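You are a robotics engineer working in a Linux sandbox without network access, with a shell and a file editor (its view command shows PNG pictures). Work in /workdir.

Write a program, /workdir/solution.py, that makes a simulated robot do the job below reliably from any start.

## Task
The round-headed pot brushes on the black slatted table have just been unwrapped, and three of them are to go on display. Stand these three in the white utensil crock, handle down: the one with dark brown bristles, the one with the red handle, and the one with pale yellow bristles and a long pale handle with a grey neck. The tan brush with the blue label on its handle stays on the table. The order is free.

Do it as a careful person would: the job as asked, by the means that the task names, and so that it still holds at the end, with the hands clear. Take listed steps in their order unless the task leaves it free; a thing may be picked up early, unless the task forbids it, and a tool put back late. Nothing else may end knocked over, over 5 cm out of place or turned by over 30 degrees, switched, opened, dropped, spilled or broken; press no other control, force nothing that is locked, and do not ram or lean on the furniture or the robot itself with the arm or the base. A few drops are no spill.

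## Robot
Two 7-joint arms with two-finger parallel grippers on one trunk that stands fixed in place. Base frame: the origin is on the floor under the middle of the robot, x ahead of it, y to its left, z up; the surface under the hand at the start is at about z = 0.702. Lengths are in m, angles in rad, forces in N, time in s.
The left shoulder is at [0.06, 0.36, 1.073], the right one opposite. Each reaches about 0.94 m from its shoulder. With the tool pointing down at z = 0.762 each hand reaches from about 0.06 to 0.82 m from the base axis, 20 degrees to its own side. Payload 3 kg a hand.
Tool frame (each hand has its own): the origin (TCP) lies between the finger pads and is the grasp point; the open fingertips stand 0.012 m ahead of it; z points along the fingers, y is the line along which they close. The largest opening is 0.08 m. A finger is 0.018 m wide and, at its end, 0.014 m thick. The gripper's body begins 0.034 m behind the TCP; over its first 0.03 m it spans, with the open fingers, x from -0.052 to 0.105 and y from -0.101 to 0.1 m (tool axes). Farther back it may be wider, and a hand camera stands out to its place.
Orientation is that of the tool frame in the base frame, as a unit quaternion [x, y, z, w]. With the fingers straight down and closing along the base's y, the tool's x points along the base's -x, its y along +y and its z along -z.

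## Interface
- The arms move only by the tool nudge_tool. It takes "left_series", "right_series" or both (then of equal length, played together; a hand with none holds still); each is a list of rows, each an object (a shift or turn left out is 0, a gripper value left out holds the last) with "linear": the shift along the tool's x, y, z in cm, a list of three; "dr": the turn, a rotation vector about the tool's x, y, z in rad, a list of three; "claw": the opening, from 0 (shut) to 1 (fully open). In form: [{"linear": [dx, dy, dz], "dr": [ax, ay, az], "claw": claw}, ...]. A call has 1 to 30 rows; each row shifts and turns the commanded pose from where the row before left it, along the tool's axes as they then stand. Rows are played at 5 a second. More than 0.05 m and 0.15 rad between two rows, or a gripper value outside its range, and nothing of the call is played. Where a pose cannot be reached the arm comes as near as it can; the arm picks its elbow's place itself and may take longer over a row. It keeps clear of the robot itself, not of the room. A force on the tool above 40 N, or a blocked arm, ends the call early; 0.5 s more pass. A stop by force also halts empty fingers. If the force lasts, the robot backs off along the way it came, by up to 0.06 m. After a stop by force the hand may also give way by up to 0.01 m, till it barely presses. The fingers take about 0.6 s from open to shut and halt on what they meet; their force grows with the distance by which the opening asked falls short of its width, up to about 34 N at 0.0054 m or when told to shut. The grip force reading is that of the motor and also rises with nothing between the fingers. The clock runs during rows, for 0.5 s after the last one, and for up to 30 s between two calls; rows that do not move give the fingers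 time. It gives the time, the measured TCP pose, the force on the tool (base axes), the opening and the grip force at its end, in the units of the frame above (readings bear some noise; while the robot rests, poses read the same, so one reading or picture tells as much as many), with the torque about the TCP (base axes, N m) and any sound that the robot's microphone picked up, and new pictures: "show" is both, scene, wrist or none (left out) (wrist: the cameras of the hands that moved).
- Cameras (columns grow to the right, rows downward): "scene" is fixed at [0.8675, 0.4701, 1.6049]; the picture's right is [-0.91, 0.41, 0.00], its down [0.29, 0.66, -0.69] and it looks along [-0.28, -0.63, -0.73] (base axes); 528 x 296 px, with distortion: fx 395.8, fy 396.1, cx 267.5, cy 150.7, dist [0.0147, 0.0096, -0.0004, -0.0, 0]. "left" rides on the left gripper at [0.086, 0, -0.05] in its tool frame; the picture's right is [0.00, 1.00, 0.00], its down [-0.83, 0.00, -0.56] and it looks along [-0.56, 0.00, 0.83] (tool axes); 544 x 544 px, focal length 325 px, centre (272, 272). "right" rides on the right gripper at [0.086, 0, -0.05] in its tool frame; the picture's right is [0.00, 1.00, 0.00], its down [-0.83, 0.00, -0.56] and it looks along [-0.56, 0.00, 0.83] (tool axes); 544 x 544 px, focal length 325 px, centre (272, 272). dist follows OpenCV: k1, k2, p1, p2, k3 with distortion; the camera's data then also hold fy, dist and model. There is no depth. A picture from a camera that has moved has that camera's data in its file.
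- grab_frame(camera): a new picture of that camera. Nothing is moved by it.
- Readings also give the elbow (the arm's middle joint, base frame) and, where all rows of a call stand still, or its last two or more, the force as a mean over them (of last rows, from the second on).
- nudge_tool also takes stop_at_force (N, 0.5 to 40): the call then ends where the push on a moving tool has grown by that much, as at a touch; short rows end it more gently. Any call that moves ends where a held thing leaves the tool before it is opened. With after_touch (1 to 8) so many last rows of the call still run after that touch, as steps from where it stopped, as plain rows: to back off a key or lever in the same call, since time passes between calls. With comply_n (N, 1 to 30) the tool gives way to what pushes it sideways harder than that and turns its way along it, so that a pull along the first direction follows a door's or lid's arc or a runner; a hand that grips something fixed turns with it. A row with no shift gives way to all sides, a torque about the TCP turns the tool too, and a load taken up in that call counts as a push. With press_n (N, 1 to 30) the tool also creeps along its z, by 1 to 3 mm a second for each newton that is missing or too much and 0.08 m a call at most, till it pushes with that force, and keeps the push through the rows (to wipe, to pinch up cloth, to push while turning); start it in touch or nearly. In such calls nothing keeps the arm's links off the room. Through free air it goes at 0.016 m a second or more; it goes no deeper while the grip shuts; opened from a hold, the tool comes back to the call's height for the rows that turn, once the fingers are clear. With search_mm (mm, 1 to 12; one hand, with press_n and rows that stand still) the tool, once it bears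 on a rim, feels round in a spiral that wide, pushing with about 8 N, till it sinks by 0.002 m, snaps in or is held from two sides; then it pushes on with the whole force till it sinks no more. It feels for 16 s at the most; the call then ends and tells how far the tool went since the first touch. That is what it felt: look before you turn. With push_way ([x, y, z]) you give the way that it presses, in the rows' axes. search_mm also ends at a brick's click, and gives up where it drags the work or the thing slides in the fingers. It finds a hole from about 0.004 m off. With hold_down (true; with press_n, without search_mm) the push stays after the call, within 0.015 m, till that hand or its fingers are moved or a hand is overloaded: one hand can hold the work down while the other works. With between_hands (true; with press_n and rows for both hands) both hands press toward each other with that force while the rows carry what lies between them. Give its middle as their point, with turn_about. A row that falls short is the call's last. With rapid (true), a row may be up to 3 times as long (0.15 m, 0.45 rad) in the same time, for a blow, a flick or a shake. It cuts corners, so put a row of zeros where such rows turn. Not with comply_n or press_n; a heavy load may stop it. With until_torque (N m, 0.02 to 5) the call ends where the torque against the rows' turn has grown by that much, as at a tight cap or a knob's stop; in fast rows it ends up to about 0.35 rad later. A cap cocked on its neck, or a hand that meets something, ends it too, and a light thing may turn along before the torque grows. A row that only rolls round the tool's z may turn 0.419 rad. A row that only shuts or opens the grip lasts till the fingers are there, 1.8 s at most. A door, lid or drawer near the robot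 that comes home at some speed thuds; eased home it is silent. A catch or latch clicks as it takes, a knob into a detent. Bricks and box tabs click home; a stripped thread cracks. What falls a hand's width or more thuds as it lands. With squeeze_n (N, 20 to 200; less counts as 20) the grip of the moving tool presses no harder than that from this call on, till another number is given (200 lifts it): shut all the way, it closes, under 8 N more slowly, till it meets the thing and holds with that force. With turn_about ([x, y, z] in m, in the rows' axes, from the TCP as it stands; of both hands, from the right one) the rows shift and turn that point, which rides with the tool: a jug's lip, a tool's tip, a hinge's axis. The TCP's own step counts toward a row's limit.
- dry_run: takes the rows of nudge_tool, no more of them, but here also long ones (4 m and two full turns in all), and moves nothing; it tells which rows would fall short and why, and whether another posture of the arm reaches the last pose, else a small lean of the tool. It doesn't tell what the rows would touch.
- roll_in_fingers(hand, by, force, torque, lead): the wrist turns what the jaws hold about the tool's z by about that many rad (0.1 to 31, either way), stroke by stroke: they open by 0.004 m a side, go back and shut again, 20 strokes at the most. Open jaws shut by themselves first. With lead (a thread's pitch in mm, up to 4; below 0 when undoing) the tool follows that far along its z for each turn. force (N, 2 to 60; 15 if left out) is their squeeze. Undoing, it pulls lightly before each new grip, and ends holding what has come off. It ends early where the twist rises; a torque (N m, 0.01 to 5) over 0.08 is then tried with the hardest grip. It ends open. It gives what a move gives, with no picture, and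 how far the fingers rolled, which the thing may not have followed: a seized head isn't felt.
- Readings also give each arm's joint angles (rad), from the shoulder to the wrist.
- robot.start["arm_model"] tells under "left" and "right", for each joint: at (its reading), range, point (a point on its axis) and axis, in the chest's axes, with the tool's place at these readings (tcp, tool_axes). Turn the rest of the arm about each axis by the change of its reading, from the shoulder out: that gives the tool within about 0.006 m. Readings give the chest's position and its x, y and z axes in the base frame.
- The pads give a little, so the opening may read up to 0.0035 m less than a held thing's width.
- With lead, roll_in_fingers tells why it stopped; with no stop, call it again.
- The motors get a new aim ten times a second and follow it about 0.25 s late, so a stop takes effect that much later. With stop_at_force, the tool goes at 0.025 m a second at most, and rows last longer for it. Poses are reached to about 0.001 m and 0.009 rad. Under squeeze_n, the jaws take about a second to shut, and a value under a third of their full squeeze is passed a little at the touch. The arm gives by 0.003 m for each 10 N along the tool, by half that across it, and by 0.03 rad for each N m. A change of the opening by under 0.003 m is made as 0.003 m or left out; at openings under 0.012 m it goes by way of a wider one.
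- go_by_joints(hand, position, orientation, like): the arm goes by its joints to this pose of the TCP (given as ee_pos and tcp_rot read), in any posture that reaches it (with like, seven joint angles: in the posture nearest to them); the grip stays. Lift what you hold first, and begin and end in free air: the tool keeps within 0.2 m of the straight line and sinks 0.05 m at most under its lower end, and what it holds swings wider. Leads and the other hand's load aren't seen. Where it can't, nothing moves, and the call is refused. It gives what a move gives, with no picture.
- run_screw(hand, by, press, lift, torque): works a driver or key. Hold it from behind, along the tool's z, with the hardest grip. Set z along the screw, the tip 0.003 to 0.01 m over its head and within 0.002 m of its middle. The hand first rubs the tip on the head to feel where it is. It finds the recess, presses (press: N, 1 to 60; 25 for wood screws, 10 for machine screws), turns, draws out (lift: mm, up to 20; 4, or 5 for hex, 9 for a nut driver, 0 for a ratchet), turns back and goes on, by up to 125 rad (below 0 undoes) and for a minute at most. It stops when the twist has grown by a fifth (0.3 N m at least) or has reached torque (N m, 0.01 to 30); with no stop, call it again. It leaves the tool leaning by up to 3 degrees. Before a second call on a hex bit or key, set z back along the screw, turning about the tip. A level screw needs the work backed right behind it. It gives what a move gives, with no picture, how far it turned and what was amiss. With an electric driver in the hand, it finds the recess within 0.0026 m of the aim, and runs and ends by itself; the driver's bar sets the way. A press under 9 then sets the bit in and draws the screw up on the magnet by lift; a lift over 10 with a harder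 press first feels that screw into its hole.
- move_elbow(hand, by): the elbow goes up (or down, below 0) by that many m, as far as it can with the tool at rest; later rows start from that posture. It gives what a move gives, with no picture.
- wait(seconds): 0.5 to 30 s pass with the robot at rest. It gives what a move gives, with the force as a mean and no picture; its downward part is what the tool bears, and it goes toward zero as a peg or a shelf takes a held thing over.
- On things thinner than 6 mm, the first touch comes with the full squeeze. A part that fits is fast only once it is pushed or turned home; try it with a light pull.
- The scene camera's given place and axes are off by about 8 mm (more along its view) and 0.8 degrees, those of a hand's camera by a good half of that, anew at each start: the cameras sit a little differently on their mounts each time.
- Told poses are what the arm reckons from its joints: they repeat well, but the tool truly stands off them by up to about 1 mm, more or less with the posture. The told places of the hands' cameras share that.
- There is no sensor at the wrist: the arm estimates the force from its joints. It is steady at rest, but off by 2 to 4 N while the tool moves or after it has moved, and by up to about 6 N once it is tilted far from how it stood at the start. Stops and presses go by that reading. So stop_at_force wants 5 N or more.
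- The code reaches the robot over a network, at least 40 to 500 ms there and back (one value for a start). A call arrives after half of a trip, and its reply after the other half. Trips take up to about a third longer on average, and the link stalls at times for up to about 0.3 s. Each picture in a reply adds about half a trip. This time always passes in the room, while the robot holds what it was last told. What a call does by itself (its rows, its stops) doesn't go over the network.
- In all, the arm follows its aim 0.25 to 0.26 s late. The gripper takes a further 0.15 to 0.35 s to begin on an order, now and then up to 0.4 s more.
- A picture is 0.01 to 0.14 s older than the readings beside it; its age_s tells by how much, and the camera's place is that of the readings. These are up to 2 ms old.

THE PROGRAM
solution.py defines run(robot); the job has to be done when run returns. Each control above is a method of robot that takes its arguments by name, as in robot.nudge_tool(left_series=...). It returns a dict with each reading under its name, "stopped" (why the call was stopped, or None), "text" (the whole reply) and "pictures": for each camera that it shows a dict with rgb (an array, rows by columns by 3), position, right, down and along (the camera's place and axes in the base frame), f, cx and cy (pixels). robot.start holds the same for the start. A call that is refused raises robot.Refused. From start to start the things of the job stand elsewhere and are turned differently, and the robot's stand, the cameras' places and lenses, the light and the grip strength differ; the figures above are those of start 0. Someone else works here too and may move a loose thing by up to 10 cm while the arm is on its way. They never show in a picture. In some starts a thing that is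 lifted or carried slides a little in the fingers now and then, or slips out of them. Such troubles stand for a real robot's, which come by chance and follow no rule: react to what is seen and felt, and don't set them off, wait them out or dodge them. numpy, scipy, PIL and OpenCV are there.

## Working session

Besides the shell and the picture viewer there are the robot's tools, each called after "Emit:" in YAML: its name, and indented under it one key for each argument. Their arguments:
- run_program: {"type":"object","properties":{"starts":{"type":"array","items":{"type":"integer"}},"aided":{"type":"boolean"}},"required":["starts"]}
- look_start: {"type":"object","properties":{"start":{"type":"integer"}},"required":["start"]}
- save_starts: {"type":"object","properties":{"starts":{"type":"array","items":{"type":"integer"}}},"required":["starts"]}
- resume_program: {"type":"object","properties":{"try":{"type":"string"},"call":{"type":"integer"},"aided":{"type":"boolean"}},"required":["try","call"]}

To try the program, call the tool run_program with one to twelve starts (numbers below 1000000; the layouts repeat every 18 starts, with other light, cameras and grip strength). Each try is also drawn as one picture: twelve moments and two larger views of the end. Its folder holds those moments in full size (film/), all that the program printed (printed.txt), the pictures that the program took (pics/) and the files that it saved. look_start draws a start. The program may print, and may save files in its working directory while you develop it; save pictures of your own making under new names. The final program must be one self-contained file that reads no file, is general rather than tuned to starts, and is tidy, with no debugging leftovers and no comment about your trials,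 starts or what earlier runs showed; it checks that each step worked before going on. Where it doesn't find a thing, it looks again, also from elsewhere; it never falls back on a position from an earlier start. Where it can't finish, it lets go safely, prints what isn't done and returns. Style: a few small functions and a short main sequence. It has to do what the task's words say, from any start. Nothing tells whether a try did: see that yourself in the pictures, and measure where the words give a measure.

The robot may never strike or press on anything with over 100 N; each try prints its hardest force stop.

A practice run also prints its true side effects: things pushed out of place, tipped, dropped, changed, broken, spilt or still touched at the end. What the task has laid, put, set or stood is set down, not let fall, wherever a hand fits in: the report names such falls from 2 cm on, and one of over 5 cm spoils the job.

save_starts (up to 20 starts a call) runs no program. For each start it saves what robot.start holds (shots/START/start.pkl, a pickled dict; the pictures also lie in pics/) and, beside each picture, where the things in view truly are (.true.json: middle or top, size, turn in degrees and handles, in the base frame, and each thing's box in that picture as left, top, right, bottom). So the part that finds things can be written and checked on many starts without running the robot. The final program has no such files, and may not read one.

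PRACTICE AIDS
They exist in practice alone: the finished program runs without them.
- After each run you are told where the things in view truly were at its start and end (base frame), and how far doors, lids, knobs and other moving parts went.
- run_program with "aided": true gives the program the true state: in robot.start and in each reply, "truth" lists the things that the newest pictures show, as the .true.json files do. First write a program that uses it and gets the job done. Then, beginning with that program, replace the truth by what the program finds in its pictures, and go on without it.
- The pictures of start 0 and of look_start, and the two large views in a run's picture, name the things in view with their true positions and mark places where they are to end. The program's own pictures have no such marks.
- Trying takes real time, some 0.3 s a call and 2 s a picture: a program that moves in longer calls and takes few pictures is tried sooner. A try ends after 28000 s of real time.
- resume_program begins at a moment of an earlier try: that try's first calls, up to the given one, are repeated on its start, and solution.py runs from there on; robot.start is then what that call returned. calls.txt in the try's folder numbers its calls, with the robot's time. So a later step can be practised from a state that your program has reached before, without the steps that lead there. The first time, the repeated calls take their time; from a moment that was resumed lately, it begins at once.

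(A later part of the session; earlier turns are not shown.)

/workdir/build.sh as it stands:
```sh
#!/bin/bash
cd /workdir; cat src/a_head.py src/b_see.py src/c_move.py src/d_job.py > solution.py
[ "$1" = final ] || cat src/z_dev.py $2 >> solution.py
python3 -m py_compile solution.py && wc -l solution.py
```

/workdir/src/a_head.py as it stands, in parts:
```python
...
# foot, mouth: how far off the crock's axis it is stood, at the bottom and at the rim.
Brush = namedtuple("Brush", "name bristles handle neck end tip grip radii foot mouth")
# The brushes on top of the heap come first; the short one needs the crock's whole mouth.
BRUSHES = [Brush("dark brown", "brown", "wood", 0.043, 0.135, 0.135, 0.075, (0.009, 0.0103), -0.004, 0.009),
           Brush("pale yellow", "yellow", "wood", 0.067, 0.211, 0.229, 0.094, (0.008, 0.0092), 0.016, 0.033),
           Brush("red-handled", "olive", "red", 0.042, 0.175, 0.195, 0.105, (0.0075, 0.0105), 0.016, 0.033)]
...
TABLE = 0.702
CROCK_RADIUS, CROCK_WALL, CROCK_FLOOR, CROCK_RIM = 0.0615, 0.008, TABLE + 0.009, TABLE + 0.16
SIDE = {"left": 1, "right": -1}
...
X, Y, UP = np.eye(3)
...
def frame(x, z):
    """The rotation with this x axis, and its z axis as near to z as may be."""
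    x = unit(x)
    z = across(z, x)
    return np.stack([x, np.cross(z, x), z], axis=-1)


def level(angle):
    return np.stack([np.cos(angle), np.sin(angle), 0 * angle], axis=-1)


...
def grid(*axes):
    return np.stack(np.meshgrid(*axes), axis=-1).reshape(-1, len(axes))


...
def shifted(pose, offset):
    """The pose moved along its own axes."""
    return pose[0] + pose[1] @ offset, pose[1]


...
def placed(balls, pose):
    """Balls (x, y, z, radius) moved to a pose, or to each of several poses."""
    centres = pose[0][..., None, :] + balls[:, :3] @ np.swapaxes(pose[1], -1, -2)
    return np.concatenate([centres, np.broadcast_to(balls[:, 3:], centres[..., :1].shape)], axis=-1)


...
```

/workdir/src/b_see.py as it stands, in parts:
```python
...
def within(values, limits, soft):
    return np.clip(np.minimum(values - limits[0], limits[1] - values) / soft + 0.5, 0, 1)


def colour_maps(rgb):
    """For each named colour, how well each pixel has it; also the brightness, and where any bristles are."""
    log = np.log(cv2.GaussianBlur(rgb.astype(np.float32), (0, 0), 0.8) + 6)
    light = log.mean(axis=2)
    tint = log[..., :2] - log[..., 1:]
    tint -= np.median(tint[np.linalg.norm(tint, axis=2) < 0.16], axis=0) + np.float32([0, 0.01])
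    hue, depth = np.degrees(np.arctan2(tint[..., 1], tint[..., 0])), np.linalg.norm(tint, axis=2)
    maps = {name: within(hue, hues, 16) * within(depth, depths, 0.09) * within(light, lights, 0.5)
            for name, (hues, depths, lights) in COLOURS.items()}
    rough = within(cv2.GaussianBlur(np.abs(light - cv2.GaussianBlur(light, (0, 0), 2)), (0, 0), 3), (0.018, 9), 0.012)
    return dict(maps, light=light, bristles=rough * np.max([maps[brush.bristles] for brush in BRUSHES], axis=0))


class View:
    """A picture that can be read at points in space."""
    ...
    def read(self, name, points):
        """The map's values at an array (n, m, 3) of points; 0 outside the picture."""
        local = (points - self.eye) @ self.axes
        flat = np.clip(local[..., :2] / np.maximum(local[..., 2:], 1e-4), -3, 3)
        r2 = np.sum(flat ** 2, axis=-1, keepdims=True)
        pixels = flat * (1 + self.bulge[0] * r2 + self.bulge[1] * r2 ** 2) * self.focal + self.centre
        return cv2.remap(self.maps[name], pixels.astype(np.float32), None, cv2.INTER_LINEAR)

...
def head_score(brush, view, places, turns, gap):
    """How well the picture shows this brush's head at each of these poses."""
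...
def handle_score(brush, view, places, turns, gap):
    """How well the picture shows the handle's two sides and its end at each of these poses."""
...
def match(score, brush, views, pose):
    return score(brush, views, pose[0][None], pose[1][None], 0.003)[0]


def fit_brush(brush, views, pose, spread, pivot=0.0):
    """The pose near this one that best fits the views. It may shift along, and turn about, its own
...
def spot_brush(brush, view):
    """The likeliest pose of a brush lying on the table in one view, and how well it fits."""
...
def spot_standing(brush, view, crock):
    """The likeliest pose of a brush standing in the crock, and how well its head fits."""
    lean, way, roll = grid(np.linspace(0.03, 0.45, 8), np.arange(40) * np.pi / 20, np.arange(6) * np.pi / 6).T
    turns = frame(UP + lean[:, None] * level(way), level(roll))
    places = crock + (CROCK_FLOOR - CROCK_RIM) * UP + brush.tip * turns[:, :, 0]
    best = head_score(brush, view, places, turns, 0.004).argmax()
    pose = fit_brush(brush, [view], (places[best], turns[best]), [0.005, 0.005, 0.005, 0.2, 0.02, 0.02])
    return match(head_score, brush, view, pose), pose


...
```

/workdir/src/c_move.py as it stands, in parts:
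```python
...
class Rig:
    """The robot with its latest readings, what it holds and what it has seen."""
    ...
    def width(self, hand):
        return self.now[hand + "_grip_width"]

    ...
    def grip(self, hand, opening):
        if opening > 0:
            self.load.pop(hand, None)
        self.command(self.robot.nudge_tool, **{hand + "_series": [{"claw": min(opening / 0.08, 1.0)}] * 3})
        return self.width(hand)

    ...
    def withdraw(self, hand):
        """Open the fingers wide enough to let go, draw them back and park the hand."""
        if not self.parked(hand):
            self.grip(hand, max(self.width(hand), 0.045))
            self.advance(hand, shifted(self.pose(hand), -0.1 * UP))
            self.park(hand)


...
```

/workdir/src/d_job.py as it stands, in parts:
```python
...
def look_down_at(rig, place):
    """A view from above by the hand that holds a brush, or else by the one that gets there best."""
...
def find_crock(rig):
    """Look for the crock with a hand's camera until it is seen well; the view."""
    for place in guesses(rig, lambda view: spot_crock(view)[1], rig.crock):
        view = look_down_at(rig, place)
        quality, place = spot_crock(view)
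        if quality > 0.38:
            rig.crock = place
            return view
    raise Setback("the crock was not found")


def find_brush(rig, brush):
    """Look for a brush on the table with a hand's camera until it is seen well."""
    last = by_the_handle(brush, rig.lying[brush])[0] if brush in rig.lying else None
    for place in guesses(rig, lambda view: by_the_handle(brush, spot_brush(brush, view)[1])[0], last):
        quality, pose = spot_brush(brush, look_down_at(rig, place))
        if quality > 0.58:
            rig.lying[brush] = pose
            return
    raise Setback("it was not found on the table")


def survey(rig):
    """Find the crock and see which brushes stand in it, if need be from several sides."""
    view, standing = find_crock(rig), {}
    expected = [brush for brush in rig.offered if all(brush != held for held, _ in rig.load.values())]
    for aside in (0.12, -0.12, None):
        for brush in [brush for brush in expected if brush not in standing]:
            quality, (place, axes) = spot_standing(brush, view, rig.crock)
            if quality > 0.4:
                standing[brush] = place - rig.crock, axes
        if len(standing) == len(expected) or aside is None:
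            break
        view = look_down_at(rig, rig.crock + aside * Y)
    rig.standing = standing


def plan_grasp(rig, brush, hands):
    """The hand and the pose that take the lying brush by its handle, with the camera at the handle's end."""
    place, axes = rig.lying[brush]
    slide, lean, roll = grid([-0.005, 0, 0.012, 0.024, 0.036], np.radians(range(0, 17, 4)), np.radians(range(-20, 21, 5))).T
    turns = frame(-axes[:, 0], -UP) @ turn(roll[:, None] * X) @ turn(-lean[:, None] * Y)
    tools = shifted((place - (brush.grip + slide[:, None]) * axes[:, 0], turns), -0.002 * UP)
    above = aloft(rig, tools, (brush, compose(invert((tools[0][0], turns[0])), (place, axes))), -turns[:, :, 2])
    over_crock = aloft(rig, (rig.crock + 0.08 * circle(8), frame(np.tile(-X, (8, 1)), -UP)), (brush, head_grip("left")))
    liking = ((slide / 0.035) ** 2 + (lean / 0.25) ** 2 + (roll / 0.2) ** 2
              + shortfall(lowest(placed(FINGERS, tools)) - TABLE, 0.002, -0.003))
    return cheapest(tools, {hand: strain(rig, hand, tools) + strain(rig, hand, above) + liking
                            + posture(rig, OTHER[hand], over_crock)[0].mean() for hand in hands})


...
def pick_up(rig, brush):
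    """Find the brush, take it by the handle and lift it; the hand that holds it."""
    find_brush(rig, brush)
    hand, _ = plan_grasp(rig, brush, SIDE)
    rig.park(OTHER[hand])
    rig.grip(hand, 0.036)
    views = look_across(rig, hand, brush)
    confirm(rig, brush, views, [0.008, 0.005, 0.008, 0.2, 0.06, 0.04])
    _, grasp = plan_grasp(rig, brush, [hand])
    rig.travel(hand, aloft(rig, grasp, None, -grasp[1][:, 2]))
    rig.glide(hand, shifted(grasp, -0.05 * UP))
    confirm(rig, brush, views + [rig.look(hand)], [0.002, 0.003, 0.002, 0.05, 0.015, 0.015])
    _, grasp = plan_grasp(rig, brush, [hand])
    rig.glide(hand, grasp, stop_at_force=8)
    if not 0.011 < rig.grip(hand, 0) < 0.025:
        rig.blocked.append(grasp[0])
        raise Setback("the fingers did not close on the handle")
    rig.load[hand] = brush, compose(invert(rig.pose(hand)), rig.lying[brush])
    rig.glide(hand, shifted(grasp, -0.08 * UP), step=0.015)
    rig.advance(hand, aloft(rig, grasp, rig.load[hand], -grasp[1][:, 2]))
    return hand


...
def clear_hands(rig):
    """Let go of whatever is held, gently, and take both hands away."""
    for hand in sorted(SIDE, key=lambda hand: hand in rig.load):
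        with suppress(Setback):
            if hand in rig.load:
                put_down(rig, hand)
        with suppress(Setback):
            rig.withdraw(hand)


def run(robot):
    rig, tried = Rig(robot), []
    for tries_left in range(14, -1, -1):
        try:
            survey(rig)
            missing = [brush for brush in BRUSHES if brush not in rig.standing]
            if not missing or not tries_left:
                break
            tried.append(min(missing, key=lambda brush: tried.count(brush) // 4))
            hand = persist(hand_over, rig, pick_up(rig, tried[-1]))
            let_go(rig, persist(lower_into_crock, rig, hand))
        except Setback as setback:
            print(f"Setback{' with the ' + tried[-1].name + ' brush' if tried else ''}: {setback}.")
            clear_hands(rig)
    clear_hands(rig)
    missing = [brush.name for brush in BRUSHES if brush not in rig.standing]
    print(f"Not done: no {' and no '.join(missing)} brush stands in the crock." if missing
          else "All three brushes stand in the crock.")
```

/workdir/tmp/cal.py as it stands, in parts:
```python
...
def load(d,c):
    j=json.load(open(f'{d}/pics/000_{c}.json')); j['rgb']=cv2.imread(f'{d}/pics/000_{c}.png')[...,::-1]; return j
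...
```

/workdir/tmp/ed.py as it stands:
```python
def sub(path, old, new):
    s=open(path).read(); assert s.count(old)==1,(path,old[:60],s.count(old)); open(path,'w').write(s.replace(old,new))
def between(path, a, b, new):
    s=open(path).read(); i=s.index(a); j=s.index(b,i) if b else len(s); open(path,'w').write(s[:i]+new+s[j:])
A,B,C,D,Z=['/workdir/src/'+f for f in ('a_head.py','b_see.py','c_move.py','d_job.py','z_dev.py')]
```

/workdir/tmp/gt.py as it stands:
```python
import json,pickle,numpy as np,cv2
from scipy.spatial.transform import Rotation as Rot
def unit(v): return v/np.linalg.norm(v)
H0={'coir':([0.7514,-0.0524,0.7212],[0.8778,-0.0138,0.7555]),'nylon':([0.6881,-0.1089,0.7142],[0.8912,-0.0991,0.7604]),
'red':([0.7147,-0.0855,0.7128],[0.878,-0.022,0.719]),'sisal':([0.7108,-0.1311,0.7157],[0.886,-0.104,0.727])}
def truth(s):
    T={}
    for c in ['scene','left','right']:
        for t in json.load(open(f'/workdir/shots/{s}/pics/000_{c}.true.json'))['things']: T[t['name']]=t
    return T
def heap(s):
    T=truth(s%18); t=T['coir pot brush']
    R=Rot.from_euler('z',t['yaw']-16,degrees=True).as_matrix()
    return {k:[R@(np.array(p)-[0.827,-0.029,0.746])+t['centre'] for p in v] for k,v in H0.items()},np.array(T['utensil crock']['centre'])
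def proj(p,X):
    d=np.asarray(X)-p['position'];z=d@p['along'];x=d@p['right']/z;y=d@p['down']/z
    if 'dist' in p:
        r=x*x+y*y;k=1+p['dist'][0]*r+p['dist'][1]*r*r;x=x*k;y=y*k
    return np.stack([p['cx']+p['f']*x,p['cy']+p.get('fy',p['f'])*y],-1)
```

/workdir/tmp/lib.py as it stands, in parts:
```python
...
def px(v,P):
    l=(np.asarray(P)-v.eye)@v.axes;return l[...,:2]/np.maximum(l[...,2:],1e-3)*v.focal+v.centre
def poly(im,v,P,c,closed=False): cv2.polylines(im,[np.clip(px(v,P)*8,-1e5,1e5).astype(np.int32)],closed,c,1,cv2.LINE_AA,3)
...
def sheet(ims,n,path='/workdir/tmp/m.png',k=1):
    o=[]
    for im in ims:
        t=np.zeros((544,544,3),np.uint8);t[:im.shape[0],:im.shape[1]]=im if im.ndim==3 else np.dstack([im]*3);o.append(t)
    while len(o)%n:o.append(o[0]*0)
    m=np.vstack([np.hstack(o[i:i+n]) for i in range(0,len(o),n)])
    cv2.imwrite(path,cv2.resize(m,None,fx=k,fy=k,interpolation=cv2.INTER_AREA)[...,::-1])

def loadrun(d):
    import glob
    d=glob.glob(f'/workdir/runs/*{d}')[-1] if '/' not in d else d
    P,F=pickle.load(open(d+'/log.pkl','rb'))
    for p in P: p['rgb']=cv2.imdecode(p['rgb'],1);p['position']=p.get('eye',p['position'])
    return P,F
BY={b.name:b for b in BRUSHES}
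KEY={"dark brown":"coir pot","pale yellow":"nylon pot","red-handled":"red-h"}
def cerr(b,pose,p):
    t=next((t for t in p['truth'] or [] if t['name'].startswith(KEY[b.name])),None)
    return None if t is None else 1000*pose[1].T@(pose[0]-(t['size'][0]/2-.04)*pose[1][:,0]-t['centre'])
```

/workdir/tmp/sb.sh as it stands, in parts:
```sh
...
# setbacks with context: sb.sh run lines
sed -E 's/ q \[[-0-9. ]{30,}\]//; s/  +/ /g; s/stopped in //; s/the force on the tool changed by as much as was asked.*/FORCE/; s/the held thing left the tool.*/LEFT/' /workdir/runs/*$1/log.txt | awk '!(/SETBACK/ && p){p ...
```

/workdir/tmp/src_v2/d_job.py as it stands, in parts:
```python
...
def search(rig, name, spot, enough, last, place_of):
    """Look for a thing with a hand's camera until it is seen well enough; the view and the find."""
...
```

```bash
cd /workdir/tmp && cat > t12.py <<'EOF'
from lib import *
import re,glob,sys
SL=np.array([-0.017,-0.005,0,0.012,0.024,0.036,0.048])
def clutter(views,tools):
    tips=placed(np.column_stack([grid([-0.007,0,0.007],[-0.03,-0.025,-0.02,0.02,0.025,0.03],[0.012]),np.zeros(18)]),tools)[...,:3]
    depth=within(tips[...,2],(0,TABLE+0.03),0.008)
    tips[...,2]=TABLE+0.015
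    return (np.min([v.read('things',tips) for v in views],axis=0)*depth).mean(axis=1)
ims=[]
for d in sorted(glob.glob('/workdir/runs/009*')):
    P,F=loadrun(d);L=open(d+'/log.txt').read().split('\n')
    for tag,name,vs,pose in F:
        if tag=='fit' and len(vs)==3:
            b=BY[name];views=[View(P[i]) for i in vs[:2]]
            for v in views: v.maps['things']=np.max([v.maps[k] for k in('wood','red','bristles')],axis=0)
            i=next(k for k,l in enumerate(L) if re.match(rf'\d+ pic {vs[2]} ',l))
            out='BLOCK' if 'STOP' in L[i+3] else 'ok'
            g=np.array(re.search(r'\[(.*?)\]',L[i+2]).group(1).split(),float)
            s=(pose[0]-g)@pose[1][:,0]-b.grip
            tools=shifted((pose[0]-(b.grip+SL[:,None])*pose[1][:,0],np.repeat(frame(-pose[1][:,0],-UP)[None],len(SL),0)),-0.002*UP)
            print(d[-3:],name[:6],vs[2],out,'slide %.0f'%(1000*s),np.round(clutter(views,tools),2),np.round(tools[0][:,2]-TABLE,3)[[1,5]])
EOF
python3 t12.py
```

```text
199 dark b 6 ok slide 12 [0.05 0.14 0.2  0.26 0.3  0.33 0.39] [0.04  0.029]
199 dark b 11 BLOCK slide -0 [0.5  0.45 0.41 0.29 0.19 0.1  0.  ] [0.031 0.02 ]
199 dark b 16 BLOCK slide 24 [0.34 0.28 0.23 0.13 0.04 0.   0.  ] [0.03 0.02]
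199 pale y 26 ok slide 12 [0.02 0.05 0.03 0.03 0.   0.06 0.2 ] [0.04 0.03]
199 red-ha 36 ok slide 13 [0. 0. 0. 0. 0. 0. 0.] [0.024 0.025]
201 dark b 6 ok slide 12 [0.09 0.15 0.2  0.29 0.31 0.33 0.33] [0.038 0.027]
201 pale y 16 ok slide 0 [0.07 0.07 0.09 0.05 0.02 0.09 0.14] [0.038 0.029]
201 red-ha 26 ok slide 12 [0. 0. 0. 0. 0. 0. 0.] [0.021 0.022]
202 dark b 6 ok slide 13 [0.05 0.1  0.11 0.22 0.33 0.33 0.34] [0.04  0.029]
202 pale y 16 ok slide -5 [0.07 0.08 0.06 0.   0.   0.03 0.2 ] [0.039 0.028]
202 red-ha 26 ok slide 13 [0. 0. 0. 0. 0. 0. 0.] [0.023 0.023]
203 dark b 6 ok slide -0 [0.07 0.17 0.2  0.3  0.33 0.33 0.33] [0.039 0.028]
203 pale y 16 ok slide 0 [0.04 0.02 0.08 0.06 0.19 0.35 0.5 ] [0.039 0.03 ]
203 red-ha 26 ok slide -0 [0. 0. 0. 0. 0. 0. 0.] [0.018 0.017]
205 dark b 6 ok slide -0 [0.11 0.16 0.17 0.26 0.3  0.33 0.33] [0.037 0.027]
205 dark b 11 BLOCK slide -0 [0.4  0.5  0.5  0.49 0.39 0.27 0.15] [0.03  0.018]
205 dark b 16 BLOCK slide 12 [0.5  0.44 0.4  0.27 0.11 0.01 0.  ] [0.028 0.018]
205 dark b 21 ok slide 36 [0.47 0.39 0.28 0.19 0.06 0.   0.  ] [0.028 0.018]
205 pale y 27 ok slide -0 [0.07 0.08 0.09 0.02 0.08 0.28 0.36] [0.038 0.028]
205 red-ha 37 BLOCK slide 0 [0.33 0.34 0.35 0.35 0.1  0.   0.  ] [0.015 0.014]
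205 red-ha 42 BLOCK slide 24 [0.47 0.36 0.3  0.06 0.   0.   0.  ] [0.02 0.02]
205 red-ha 47 ok slide 36 [0.47 0.33 0.26 0.06 0.   0.   0.  ] [0.019 0.019]
205 dark b 56 ok slide 0 [0. 0. 0. 0. 0. 0. 0.] [0.016 0.017]
205 dark b 61 ok slide 0 [0. 0. 0. 0. 0. 0. 0.] [0.016 0.017]
205 dark b 80 ok slide -5 [0. 0. 0. 0. 0. 0. 0.] [0.026 0.017]
207 dark b 6 ok slide 12 [0.05 0.12 0.14 0.19 0.29 0.33 0.33] [0.04  0.029]
207 pale y 16 ok slide 0 [0.04 0.12 0.1  0.09 0.23 0.4  0.61] [0.038 0.028]
207 red-ha 26 ok slide 12 [0. 0. 0. 0. 0. 0. 0.] [0.022 0.022]
212 dark b 6 ok slide 12 [0.07 0.13 0.19 0.29 0.3  0.33 0.33] [0.039 0.029]
212 pale y 16 ok slide -0 [0.03 0.1  0.1  0.02 0.01 0.07 0.18] [0.04 0.03]
212 pale y 21 ok slide 0 [0.02 0.09 0.12 0.25 0.43 0.59 0.67] [0.034 0.027]
212 red-ha 31 ok slide 12 [0. 0. 0. 0. 0. 0. 0.] [0.022 0.023]
231 dark b 6 ok slide 0 [0.06 0.13 0.17 0.24 0.33 0.33 0.33] [0.039 0.028]
231 dark b 11 BLOCK slide 0 [0.3  0.22 0.15 0.04 0.   0.   0.  ] [0.029 0.019]
231 pale y 21 ok slide -0 [0.04 0.05 0.09 0.03 0.12 0.32 0.52] [0.039 0.03 ]
231 red-ha 31 ok slide -0 [0. 0. 0. 0. 0. 0. 0.] [0.018 0.016]
```

```bash
cd /workdir/tmp && cat > e20.py <<'EOF'
from ed import *
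sub(B,'''    return dict(maps, light=light, bristles=rough * np.max([maps[brush.bristles] for brush in BRUSHES], axis=0))
''','''    bristles = rough * np.max([maps[brush.bristles] for brush in BRUSHES], axis=0)
    return dict(maps, light=light, bristles=bristles, brushes=np.max([bristles, maps["wood"], maps["red"]], axis=0))
''')
sub(B,'''also the brightness, and where any bristles are."""''','''also the brightness, and any bristles or brushes."""''')
sub(D,'''def plan_grasp(rig, brush, hands):
''','''def clutter(views, tools):
    """For each pose, how much the fingertips would bear on other brushes that the views show on the table."""
    corners = grid([-0.009, 0, 0.009], [-0.032, -0.026, -0.02, 0.02, 0.026, 0.032], [0.012], [0])
    tips = placed(corners, tools)[..., :3]
    taken = np.min([view.read("brushes", tips * [1, 1, 0] + (TABLE + 0.015) * UP) for view in views], axis=0)
    return (taken * within(tips[..., 2], (0, TABLE + 0.021), 0.006)).mean(axis=1)


def plan_grasp(rig, brush, hands, views):
''')
sub(D,'''    liking = ((slide / 0.035) ** 2 + (lean / 0.25) ** 2 + (roll / 0.2) ** 2
''','''    liking = ((slide / 0.035) ** 2 + (lean / 0.25) ** 2 + (roll / 0.2) ** 2 + 20 * clutter(views, tools)
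''')
sub(D,"[-0.005, 0, 0.012, 0.024, 0.036]","np.arange(-0.012, 0.045, 0.006)")
sub(D,'''until it is seen well."""
    last = by_the''','''until it is seen well; the view."""
    last = by_the''')
sub(D,'''        quality, pose = spot_brush(brush, look_down_at(rig, place))
        if quality > 0.58:
            rig.lying[brush] = pose
            return
''','''        view = look_down_at(rig, place)
        quality, pose = spot_brush(brush, view)
        if quality > 0.58:
            rig.lying[brush] = pose
            return view
''')
sub(D,'''    find_brush(rig, brush)
    hand, _ = plan_grasp(rig, brush, SIDE)
''','''    hand, _ = plan_grasp(rig, brush, SIDE, [find_brush(rig, brush)])
''')
s=open(D).read().replace("plan_grasp(rig, brush, [hand])","plan_grasp(rig, brush, [hand], views)");open(D,'w').write(s)
sub(C,'''            self.grip(hand, max(self.width(hand), 0.045))
''','''            if hand in self.load or self.width(hand) < 0.03:
                self.grip(hand, 0.045)
''')
sub(C,'''Open the fingers wide enough to let go, draw them back''','''Open the fingers if they are shut, draw them back''')
EOF
python3 e20.py; cat > t12.py <<'EOF'
from lib import *
import re,glob,sys
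exec(open('/workdir/src/c_move.py').read()+open('/workdir/src/d_job.py').read())
import pickle
st=pickle.load(open('/workdir/shots/0/start.pkl','rb'))
class R: start=st
rig=Rig(R)
_ch=cheapest
def cheapest(poses,costs):
    global last
    h=min(costs,key=lambda h:costs[h].min());last=costs[h].argmin(),costs[h].min();return _ch(poses,costs)
G=grid(np.arange(-0.012, 0.045, 0.006), range(0, 17, 4), range(-20, 21, 5))
ims=[]
for d in sorted(glob.glob('/workdir/runs/009*')):
    P,F=loadrun(d);L=open(d+'/log.txt').read().split('\n')
    for tag,name,vs,pose in F:
        if tag=='crock': rig.crock=pose
        if tag=='fit' and len(vs)==3:
            b=BY[name];views=[View(P[i]) for i in vs[:2]]
            i=next(k for k,l in enumerate(L) if re.match(rf'\d+ pic {vs[2]} ',l))
            out='BLOCK' if 'STOP' in L[i+3] else 'ok'
            rig.lying[b]=pose
            h,g=plan_grasp(rig,b,[P[vs[2]]['cam']],views)
            print(d[-3:],name[:6],vs[2],out,G[last[0]]*[1000,1,1],'cost %.2f'%last[1],'clutter %.3f'%clutter(views,(g[0][None],g[1][None]))[0])
            if out=='BLOCK':
                for k in range(2):
                    im=P[vs[k]]['rgb'].copy()
                    for sg in(-1,1):
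                        poly(im,views[k],(g[0]+np.array([[-.009,sg*.018,.012],[.009,sg*.018,.012],[.009,sg*.032,.012],[-.009,sg*.032,.012]])@g[1].T),(0,255,0),True)
                    c=px(views[k],g[0]).astype(int);c=np.clip(c,90,544-91)
                    ims.append(cv2.resize(im[c[1]-90:c[1]+91,c[0]-90:c[0]+91],(544,544),interpolation=cv2.INTER_CUBIC))
sheet(ims,4,k=.6)
EOF
python3 t12.py
```

```text
199 dark b 6 ok [6. 4. 5.] cost 0.69 clutter 0.000
199 dark b 11 BLOCK [-12.   0.  10.] cost 1.76 clutter 0.028
199 dark b 16 BLOCK [36.  0. -5.] cost 1.53 clutter 0.000
199 pale y 26 ok [18.  8.  5.] cost 1.32 clutter 0.002
199 red-ha 36 ok [12.  8.  5.] cost 1.03 clutter 0.000
201 dark b 6 ok [-6.  8.  0.] cost 0.81 clutter 0.004
201 pale y 16 ok [0. 0. 0.] cost 0.06 clutter 0.000
201 red-ha 26 ok [6. 4. 5.] cost 0.43 clutter 0.000
202 dark b 6 ok [6. 4. 5.] cost 0.47 clutter 0.000
202 pale y 16 ok [0. 0. 0.] cost 0.38 clutter 0.000
202 red-ha 26 ok [12.  8.  5.] cost 0.77 clutter 0.000
203 dark b 6 ok [-6.  0.  0.] cost 0.11 clutter 0.000
203 pale y 16 ok [0. 0. 0.] cost 0.08 clutter 0.000
203 red-ha 26 ok [0. 0. 0.] cost 0.07 clutter 0.000
205 dark b 6 ok [-12.   0.   0.] cost 0.50 clutter 0.000
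205 dark b 11 BLOCK [-12.   0.  10.] cost 2.29 clutter 0.036
205 dark b 16 BLOCK [42.  0. -5.] cost 2.44 clutter 0.014
205 dark b 21 ok [36.  0. -5.] cost 1.82 clutter 0.005
205 pale y 27 ok [0. 0. 0.] cost 0.16 clutter 0.000
205 red-ha 37 BLOCK [30.  0.  0.] cost 1.03 clutter 0.006
205 red-ha 42 BLOCK [24.  0.  0.] cost 0.66 clutter 0.000
205 red-ha 47 ok [24.  0.  0.] cost 0.65 clutter 0.000
205 dark b 56 ok [0. 0. 0.] cost 0.39 clutter 0.000
205 dark b 61 ok [0. 0. 0.] cost 0.39 clutter 0.000
205 dark b 80 ok [-6.  0.  0.] cost 0.45 clutter 0.000
207 dark b 6 ok [0. 4. 0.] cost 0.58 clutter 0.001
207 pale y 16 ok [-6.  0.  0.] cost 0.39 clutter 0.000
207 red-ha 26 ok [18.  8.  5.] cost 1.18 clutter 0.000
212 dark b 6 ok [0. 4. 0.] cost 0.65 clutter 0.004
212 pale y 16 ok [0. 0. 0.] cost 0.11 clutter 0.000
212 pale y 21 ok [-6.  0. -5.] cost 0.34 clutter 0.001
212 red-ha 31 ok [12.  4.  5.] cost 0.93 clutter 0.000
231 dark b 6 ok [-6.  0.  0.] cost 0.60 clutter 0.000
231 dark b 11 BLOCK [24.  0.  0.] cost 1.17 clutter 0.000
231 pale y 21 ok [0. 0. 0.] cost 0.24 clutter 0.000
231 red-ha 31 ok [0. 0. 0.] cost 0.25 clutter 0.000
```

View /workdir/tmp/m.png

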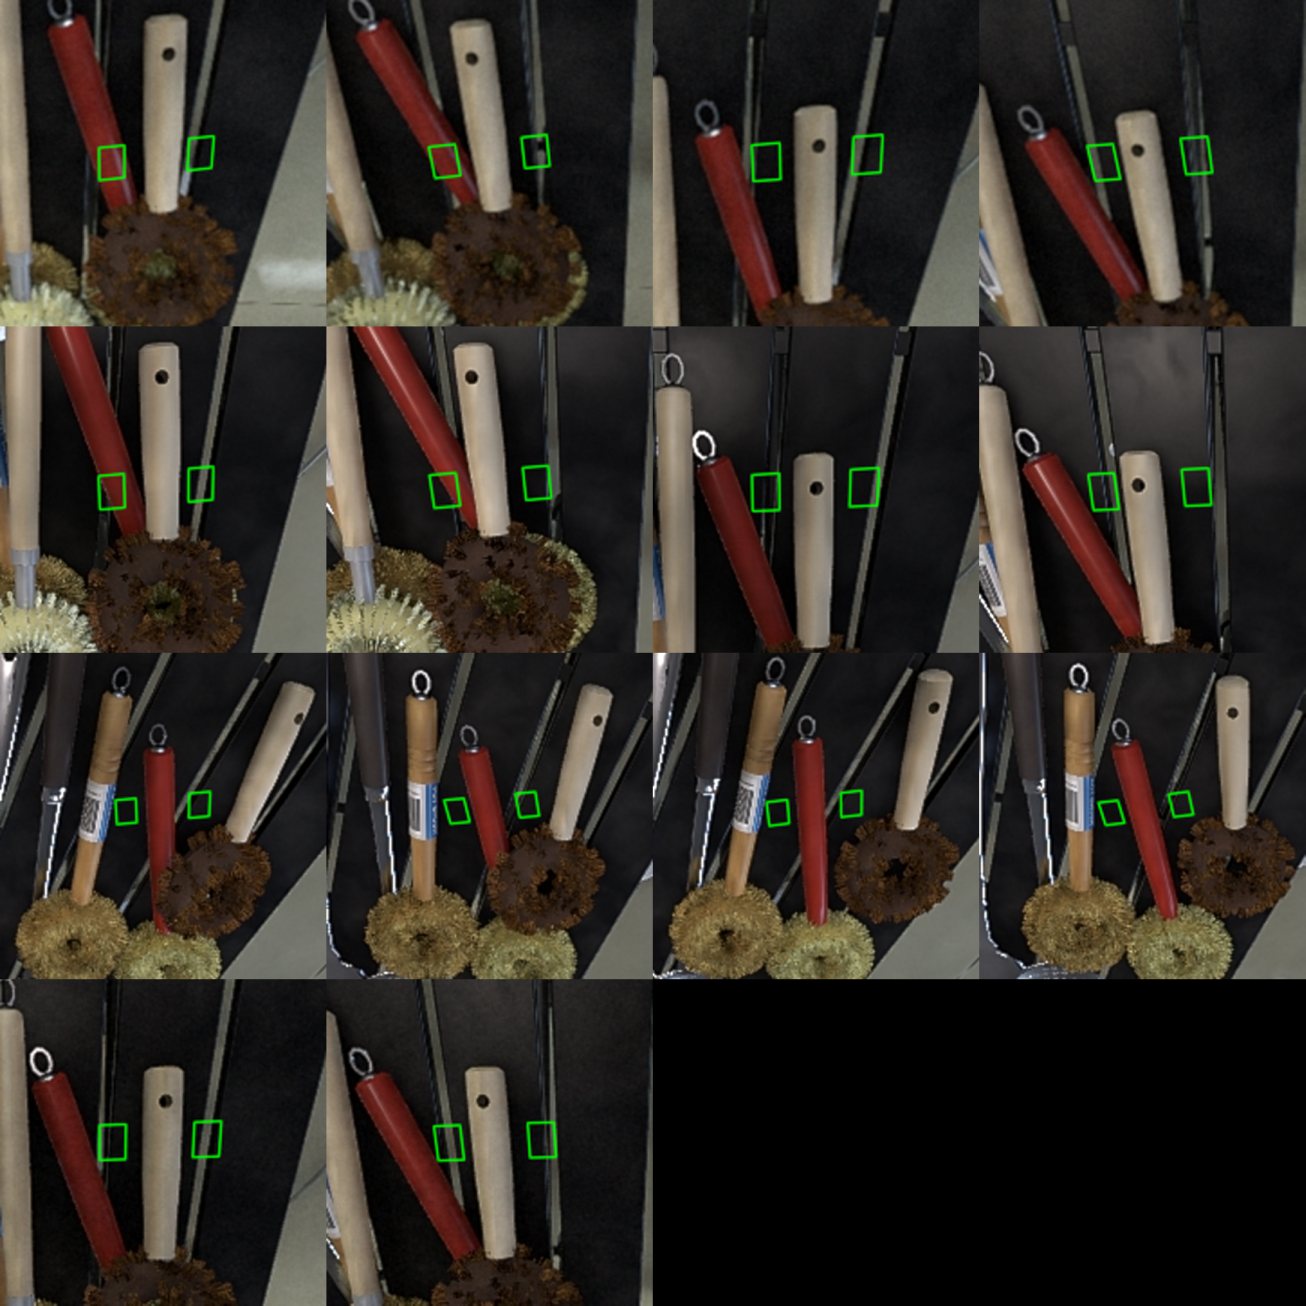

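```bash
cd /workdir && sed -n 216,223p runs/009_start205/log.txt | cut -c1-190; sed -n 248,255p runs/009_start205/log.txt | cut -c1-190; grep -A5 "pic 16 " runs/009_start199/log.txt | cut -c1-190;  grep -A5 "pic 11 " runs/009_start199/log.txt | cut -c1-190; grep -A5 "pic 11 " runs/009_start231/log.txt | cut -c1-190; cat tmp/show.py; python3 tmp/show.py 009_start205 37 42 47
```

```text
124 go_by l t213 [0.718 0.025 1.036] w 0.0362 F [-0.9, 0.9, -0.6] q [ 0.52  0.62 -0.04  1.28 -0.06  1.2   1.  ] dlike 0.04  
125 nudge l t215 [0.74  0.035 0.767] w 0.0362 F [-0.2, 0.3, -0.4] q [ 0.46  1.03 -0.01  1.27 -0.08  0.78  1.01]   
126 pic 37 left
    fit red-handled q [0.52 0.75 0.58 0.58 0.63] [0.834 0.091 0.718] [0.882 0.472 0.023] [ 0.044 -0.13   0.991] ERR [ 0 -2  0]
    plan left [0.741 0.041 0.717] z [ 0.021  0.011 -1.   ] x [-0.882 -0.472 -0.023] {'left': 0.22}
127 nudge l t217 [0.739 0.035 0.765] w 0.0362 F [-0.2, 0.6, -1.8] q [ 0.47  1.03 -0.01  1.27 -0.08  0.78  1.01]  STOP stopped in row 1 (left hand): the force on the tool changed by as much a
!! SETBACK in pick_up the hand was held up
== clear_hands
141 go_by l t242 [0.719 0.024 1.036] w 0.0362 F [0.7, 1.2, -1.8] q [ 0.47  0.67  0.    1.19 -0.01  1.29  1.01] dlike 0.00  
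142 nudge l t244 [0.72  0.024 0.774] w 0.0362 F [0.5, 1.4, -0.8] q [ 0.48  1.   -0.    1.3  -0.    0.84  1.01]   
143 pic 42 left
    fit red-handled q [0.74 0.99 0.69 0.79 0.87] [0.831 0.092 0.721] [0.865 0.502 0.006] [-0.003 -0.008  1.   ] ERR [-2 -1  4]
    plan left [0.72  0.027 0.722] z [ 0.006  0.003 -1.   ] x [-0.865 -0.502 -0.006] {'left': 0.78}
144 nudge l t248 [0.72  0.026 0.731] w 0.0362 F [-0.2, 0.6, -1.0] q [ 0.47  1.09  0.    1.26 -0.    0.79  1.  ]  STOP stopped in row 2 (left hand): the force on the tool changed by as much a
!! SETBACK in pick_up the hand was held up
== clear_hands
50 pic 16 left
    fit dark brown q [0.58 0.94 0.91 0.92 0.76] [0.827 0.034 0.746] [0.968 0.098 0.233] [-0.236  0.02   0.972] ERR [ 0 -1  1]
    plan left [0.731 0.025 0.725] z [ 0.232  0.023 -0.973] x [-0.968 -0.098 -0.233] {'left': 0.78}
51 nudge l t96 [0.73  0.025 0.73 ] w 0.0358 F [-1.2, 0.4, -0.1] q [ 0.49  1.05 -0.03  1.4  -0.21  0.5   0.76]  STOP stopped in row 2 (left hand): the force on the tool changed by as much as 
52 nudge l t98 [0.73  0.025 0.73 ] w 0.0188 F [-1.1, 0.5, 0.1] q [ 0.49  1.05 -0.03  1.4  -0.21  0.5   0.76]   
53 nudge l t100 [0.711 0.023 0.802] w 0.0188 F [0.0, -1.0, -1.4] q [ 0.51  0.85 -0.03  1.57 -0.21  0.55  0.76]   
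33 pic 11 left
    fit dark brown q [0.5  1.   0.94 0.95 0.75] [0.834 0.029 0.749] [0.964 0.056 0.261] [-0.253 -0.114  0.961] ERR [ 0 -2  1]
    plan left [0.762 0.024 0.731] z [ 0.26   0.015 -0.965] x [-0.964 -0.056 -0.261] {'left': 0.27}
34 nudge l t66 [0.76  0.024 0.737] w 0.0358 F [-0.1, -0.2, 0.7] q [ 0.48  1.11 -0.03  1.26 -0.21  0.55  0.7 ]  STOP stopped in row 2 (left hand): the force on the tool changed by as much as 
!! SETBACK in pick_up the hand was held up
== clear_hands
33 pic 11 left
    fit dark brown q [0.51 0.98 0.86 0.77 0.75] [0.789 0.175 0.746] [0.969 0.031 0.244] [-0.24  -0.093  0.966] ERR [ 1 -1 -1]
    plan left [0.716 0.173 0.729] z [ 0.244  0.008 -0.97 ] x [-0.969 -0.031 -0.244] {'left': 0.63}
34 nudge l t51 [0.716 0.173 0.734] w 0.0358 F [-1.5, 1.0, -1.3] q [ 0.3   0.87 -0.03  1.78 -0.2   0.26  0.49]  STOP stopped in row 2 (left hand): the force on the tool changed by as much as 
35 nudge l t53 [0.715 0.173 0.734] w 0.0187 F [-1.0, 1.2, -0.5] q [ 0.3   0.87 -0.03  1.78 -0.2   0.26  0.5 ]   
36 nudge l t54 [0.697 0.172 0.806] w 0.0187 F [0.1, 1.5, -2.3] q [ 0.31  0.66 -0.03  1.92 -0.19  0.33  0.5 ]   
from lib import *
P,F=loadrun(sys.argv[1]);ims=[]
for i in map(int,sys.argv[2:]):
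    v=View(P[i]);im=P[i]['rgb'].copy();last={}
    for tag,n,vs,pose in F:
        if i in vs: last[(tag,n)]=pose
    for (tag,n),pose in last.items():
        drawc(im,v,pose) if tag=='crock' else draw(im,v,BY[n],pose)
    cv2.putText(im,str(i),(5,20),0,.7,(255,255,0),2);ims.append(im)
sheet(ims,3 if len(ims)<7 else 4,k=1 if len(ims)<7 else .75)
```

View /workdir/tmp/m.png

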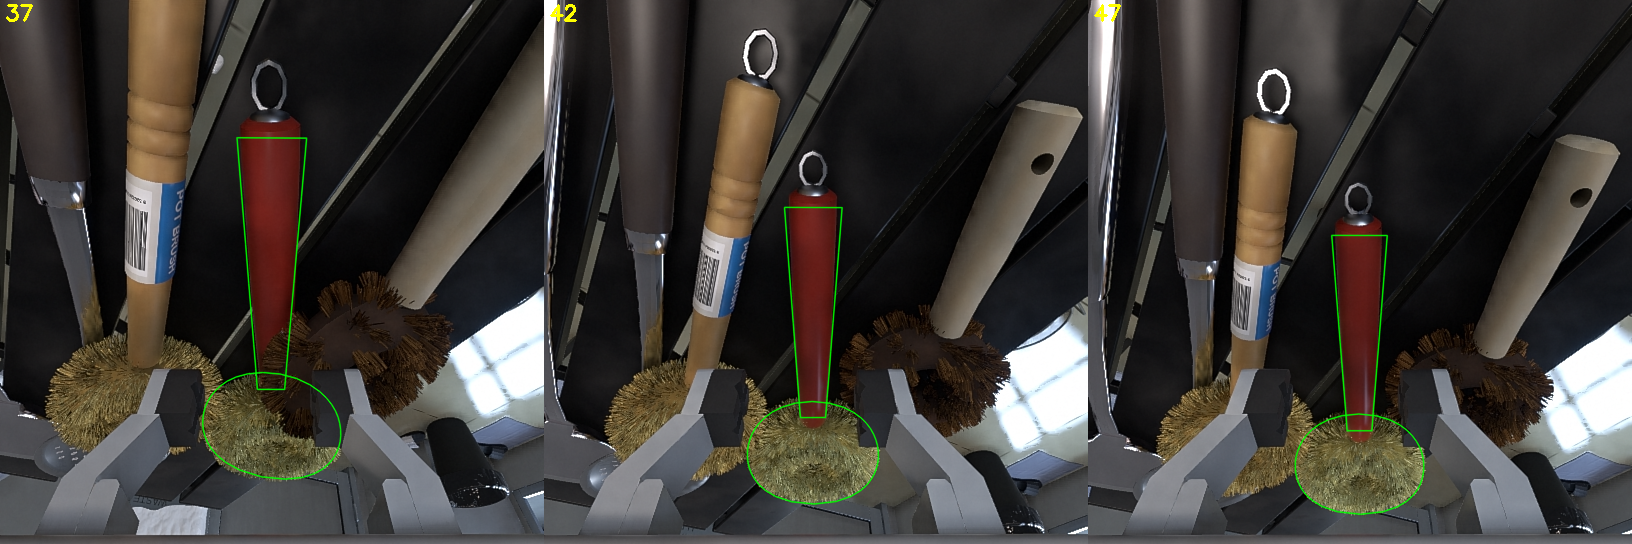

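```bash
cd /workdir/tmp && cat > t13.py <<'EOF'
from lib import *
import glob
old=spot_standing
def new(brush, view, crock):
    foot, mouth, way, roll = grid([-0.04,-0.02,0,0.02], np.linspace(0,0.045,4), np.arange(40) * np.pi / 20, np.arange(6) * np.pi / 6).T
    feet = crock + (CROCK_FLOOR - CROCK_RIM) * UP + foot[:,None]*level(way)
    turns = frame(crock+mouth[:,None]*level(way)-feet, level(roll))
    places = feet + brush.tip * turns[:, :, 0]
    best = (head_score(brush, view, places, turns, 0.004)+0.3*handle_score(brush,view,places,turns,0.004)).argmax()
    pose = fit_brush(brush, [view], (places[best], turns[best]), [0.005, 0.005, 0.005, 0.2, 0.02, 0.02])
    return match(head_score, brush, view, pose), pose
rows=[];ims=[]
for d in sorted(glob.glob('/workdir/runs/009*')):
    P,F=loadrun(d);seen=set()
    for tag,name,vs,pose in F:
        if tag=='crock': c=pose
        if tag=='standing' and vs[0] not in seen:
            seen.add(vs[0]);p=P[vs[0]];v=View(p)
            for b in BRUSHES:
                t=next((t for t in p['truth'] or [] if t['name'].startswith(KEY[b.name])),None)
                inside=t is not None and np.linalg.norm((t['centre']-c)[:2])<0.06 and t['centre'][2]>0.78
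                r=[f(b,v,c) for f in(old,new)]
                e=[np.linalg.norm(cerr(b,x[1],p)) if inside else 0 for x in r]
                rows.append((BRUSHES.index(b),inside,r[0][0],r[1][0],*e))
                if (inside and (r[1][0]<0.5 or e[1]>10)) or (not inside and r[1][0]>0.25): print(d[-3:],vs[0],b.name,np.array(rows[-1]),t and t['centre'][2])
rows=np.array(rows)
for k in range(3):
    for i in(0,1):
        r=rows[(rows[:,0]==k)&(rows[:,1]==i)]
        if len(r): print(k,i,len(r),'min',r[:,2:].min(0),'mean',r[:,2:].mean(0),'max',r[:,2:].max(0))
EOF
python3 t13.py
```

```text
199 31 dark brown [ 0.     1.     0.952  0.954  4.444 10.652] 0.799
199 31 red-handled [2.    0.    0.27  0.272 0.    0.   ] 0.716
199 41 red-handled [ 2.     1.     0.946  0.947 12.388 17.895] 0.827
201 31 dark brown [ 0.     1.     0.921  0.923 17.285 17.991] 0.799
202 11 dark brown [ 0.     1.     0.996  0.915  2.774 20.508] 0.799
202 21 dark brown [ 0.     1.     0.979  0.903  6.778 20.35 ] 0.799
202 21 pale yellow [ 1.     1.     0.965  0.966 13.756 13.182] 0.843
202 21 red-handled [2.    0.    0.216 0.263 0.    0.   ] 0.716
202 31 dark brown [ 0.     1.     0.987  0.984  3.298 11.121] 0.799
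205 32 red-handled [2.    0.    0.47  0.266 0.    0.   ] 0.716
205 38 pale yellow [ 1.     1.     0.956  0.947 16.577 16.429] 0.824
205 43 red-handled [2.    0.    0.411 0.302 0.    0.   ] 0.716
205 75 red-handled [ 2.     1.     0.949  0.945  9.735 11.225] 0.827
205 89 dark brown [ 0.     1.     0.978  0.979  9.754 18.996] 0.8
205 89 red-handled [ 2.     1.     0.96   0.961 11.479 10.559] 0.827
207 31 dark brown [ 0.     1.     0.738  0.835 15.353 16.168] 0.799
231 26 pale yellow [ 1.     1.     0.938  0.94  12.552 12.686] 0.842
231 26 red-handled [2.    0.    0.368 0.356 0.    0.   ] 0.716
231 36 dark brown [ 0.     1.     0.789  0.9   15.27  21.653] 0.799
0 0 8 min [0. 0. 0. 0.] mean [0.105 0.072 0.    0.   ] max [0.19  0.128 0.    0.   ]
0 1 23 min [0.738 0.768 1.505 0.983] mean [ 0.944  0.941  6.409 10.616] max [ 0.996  0.99  17.285 21.653]
1 0 8 min [0.003 0.    0.    0.   ] mean [0.164 0.041 0.    0.   ] max [0.396 0.145 0.    0.   ]
1 1 23 min [0.819 0.921 3.17  4.121] mean [ 0.944  0.956 11.099  8.196] max [ 0.986  0.993 20.43  16.429]
2 0 18 min [0. 0. 0. 0.] mean [0.184 0.133 0.    0.   ] max [0.47  0.356 0.    0.   ]
2 1 13 min [0.909 0.909 2.748 3.65 ] mean [0.952 0.955 7.83  8.777] max [ 0.997  0.995 12.388 17.895]
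```

```bash
cd /workdir/tmp && cat > e21.py <<'EOF'
from ed import *
sub(B,'''    lean, way, roll = grid(np.linspace(0.03, 0.45, 8), np.arange(40) * np.pi / 20, np.arange(6) * np.pi / 6).T
    turns = frame(UP + lean[:, None] * level(way), level(roll))
    places = crock + (CROCK_FLOOR - CROCK_RIM) * UP + brush.tip * turns[:, :, 0]
''','''    lean, way, roll = grid(np.linspace(0.03, 0.6, 10), np.arange(40) * np.pi / 20, np.arange(6) * np.pi / 6).T
    turns = frame(UP + lean[:, None] * level(way), level(roll))
    feet = crock + (CROCK_FLOOR - CROCK_RIM) * UP + np.minimum(0.045 - 0.15 * lean[:, None], 0.016) * level(way)
    places = feet + brush.tip * turns[:, :, 0]
''')
sub(D,"            if quality > 0.4:\n                standing","            if quality > 0.55:\n                standing")
sub(D,"range(14, -1, -1)","range(27, -1, -1)")
sub(D,"tried.count(brush) // 4","tried.count(brush) // 9")
sub(D,"        except Setback as setback:\n","        except (Setback, robot.Refused) as setback:\n")
s=open(D).read().replace("with suppress(Setback):","with suppress(Setback, rig.robot.Refused):");open(D,'w').write(s)
EOF
python3 e21.py; python3 t13.py | tail -6; cd ..; ./build.sh
```

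```text
0 0 8 min [0. 0. 0. 0.] mean [0.097 0.072 0.    0.   ] max [0.151 0.128 0.    0.   ]
0 1 23 min [0.819 0.768 2.697 0.983] mean [ 0.943  0.941 10.882 10.616] max [ 0.988  0.99  22.799 21.653]
1 0 8 min [0.03 0.   0.   0.  ] mean [0.058 0.041 0.    0.   ] max [0.146 0.145 0.    0.   ]
1 1 23 min [0.915 0.921 2.21  4.121] mean [0.961 0.956 6.993 8.196] max [ 0.989  0.993 15.652 16.429]
2 0 18 min [0. 0. 0. 0.] mean [0.153 0.133 0.    0.   ] max [0.4   0.356 0.    0.   ]
2 1 13 min [0.907 0.909 1.265 3.65 ] mean [0.956 0.955 7.696 8.777] max [ 0.996  0.995 18.254 17.895]
834 solution.py
```

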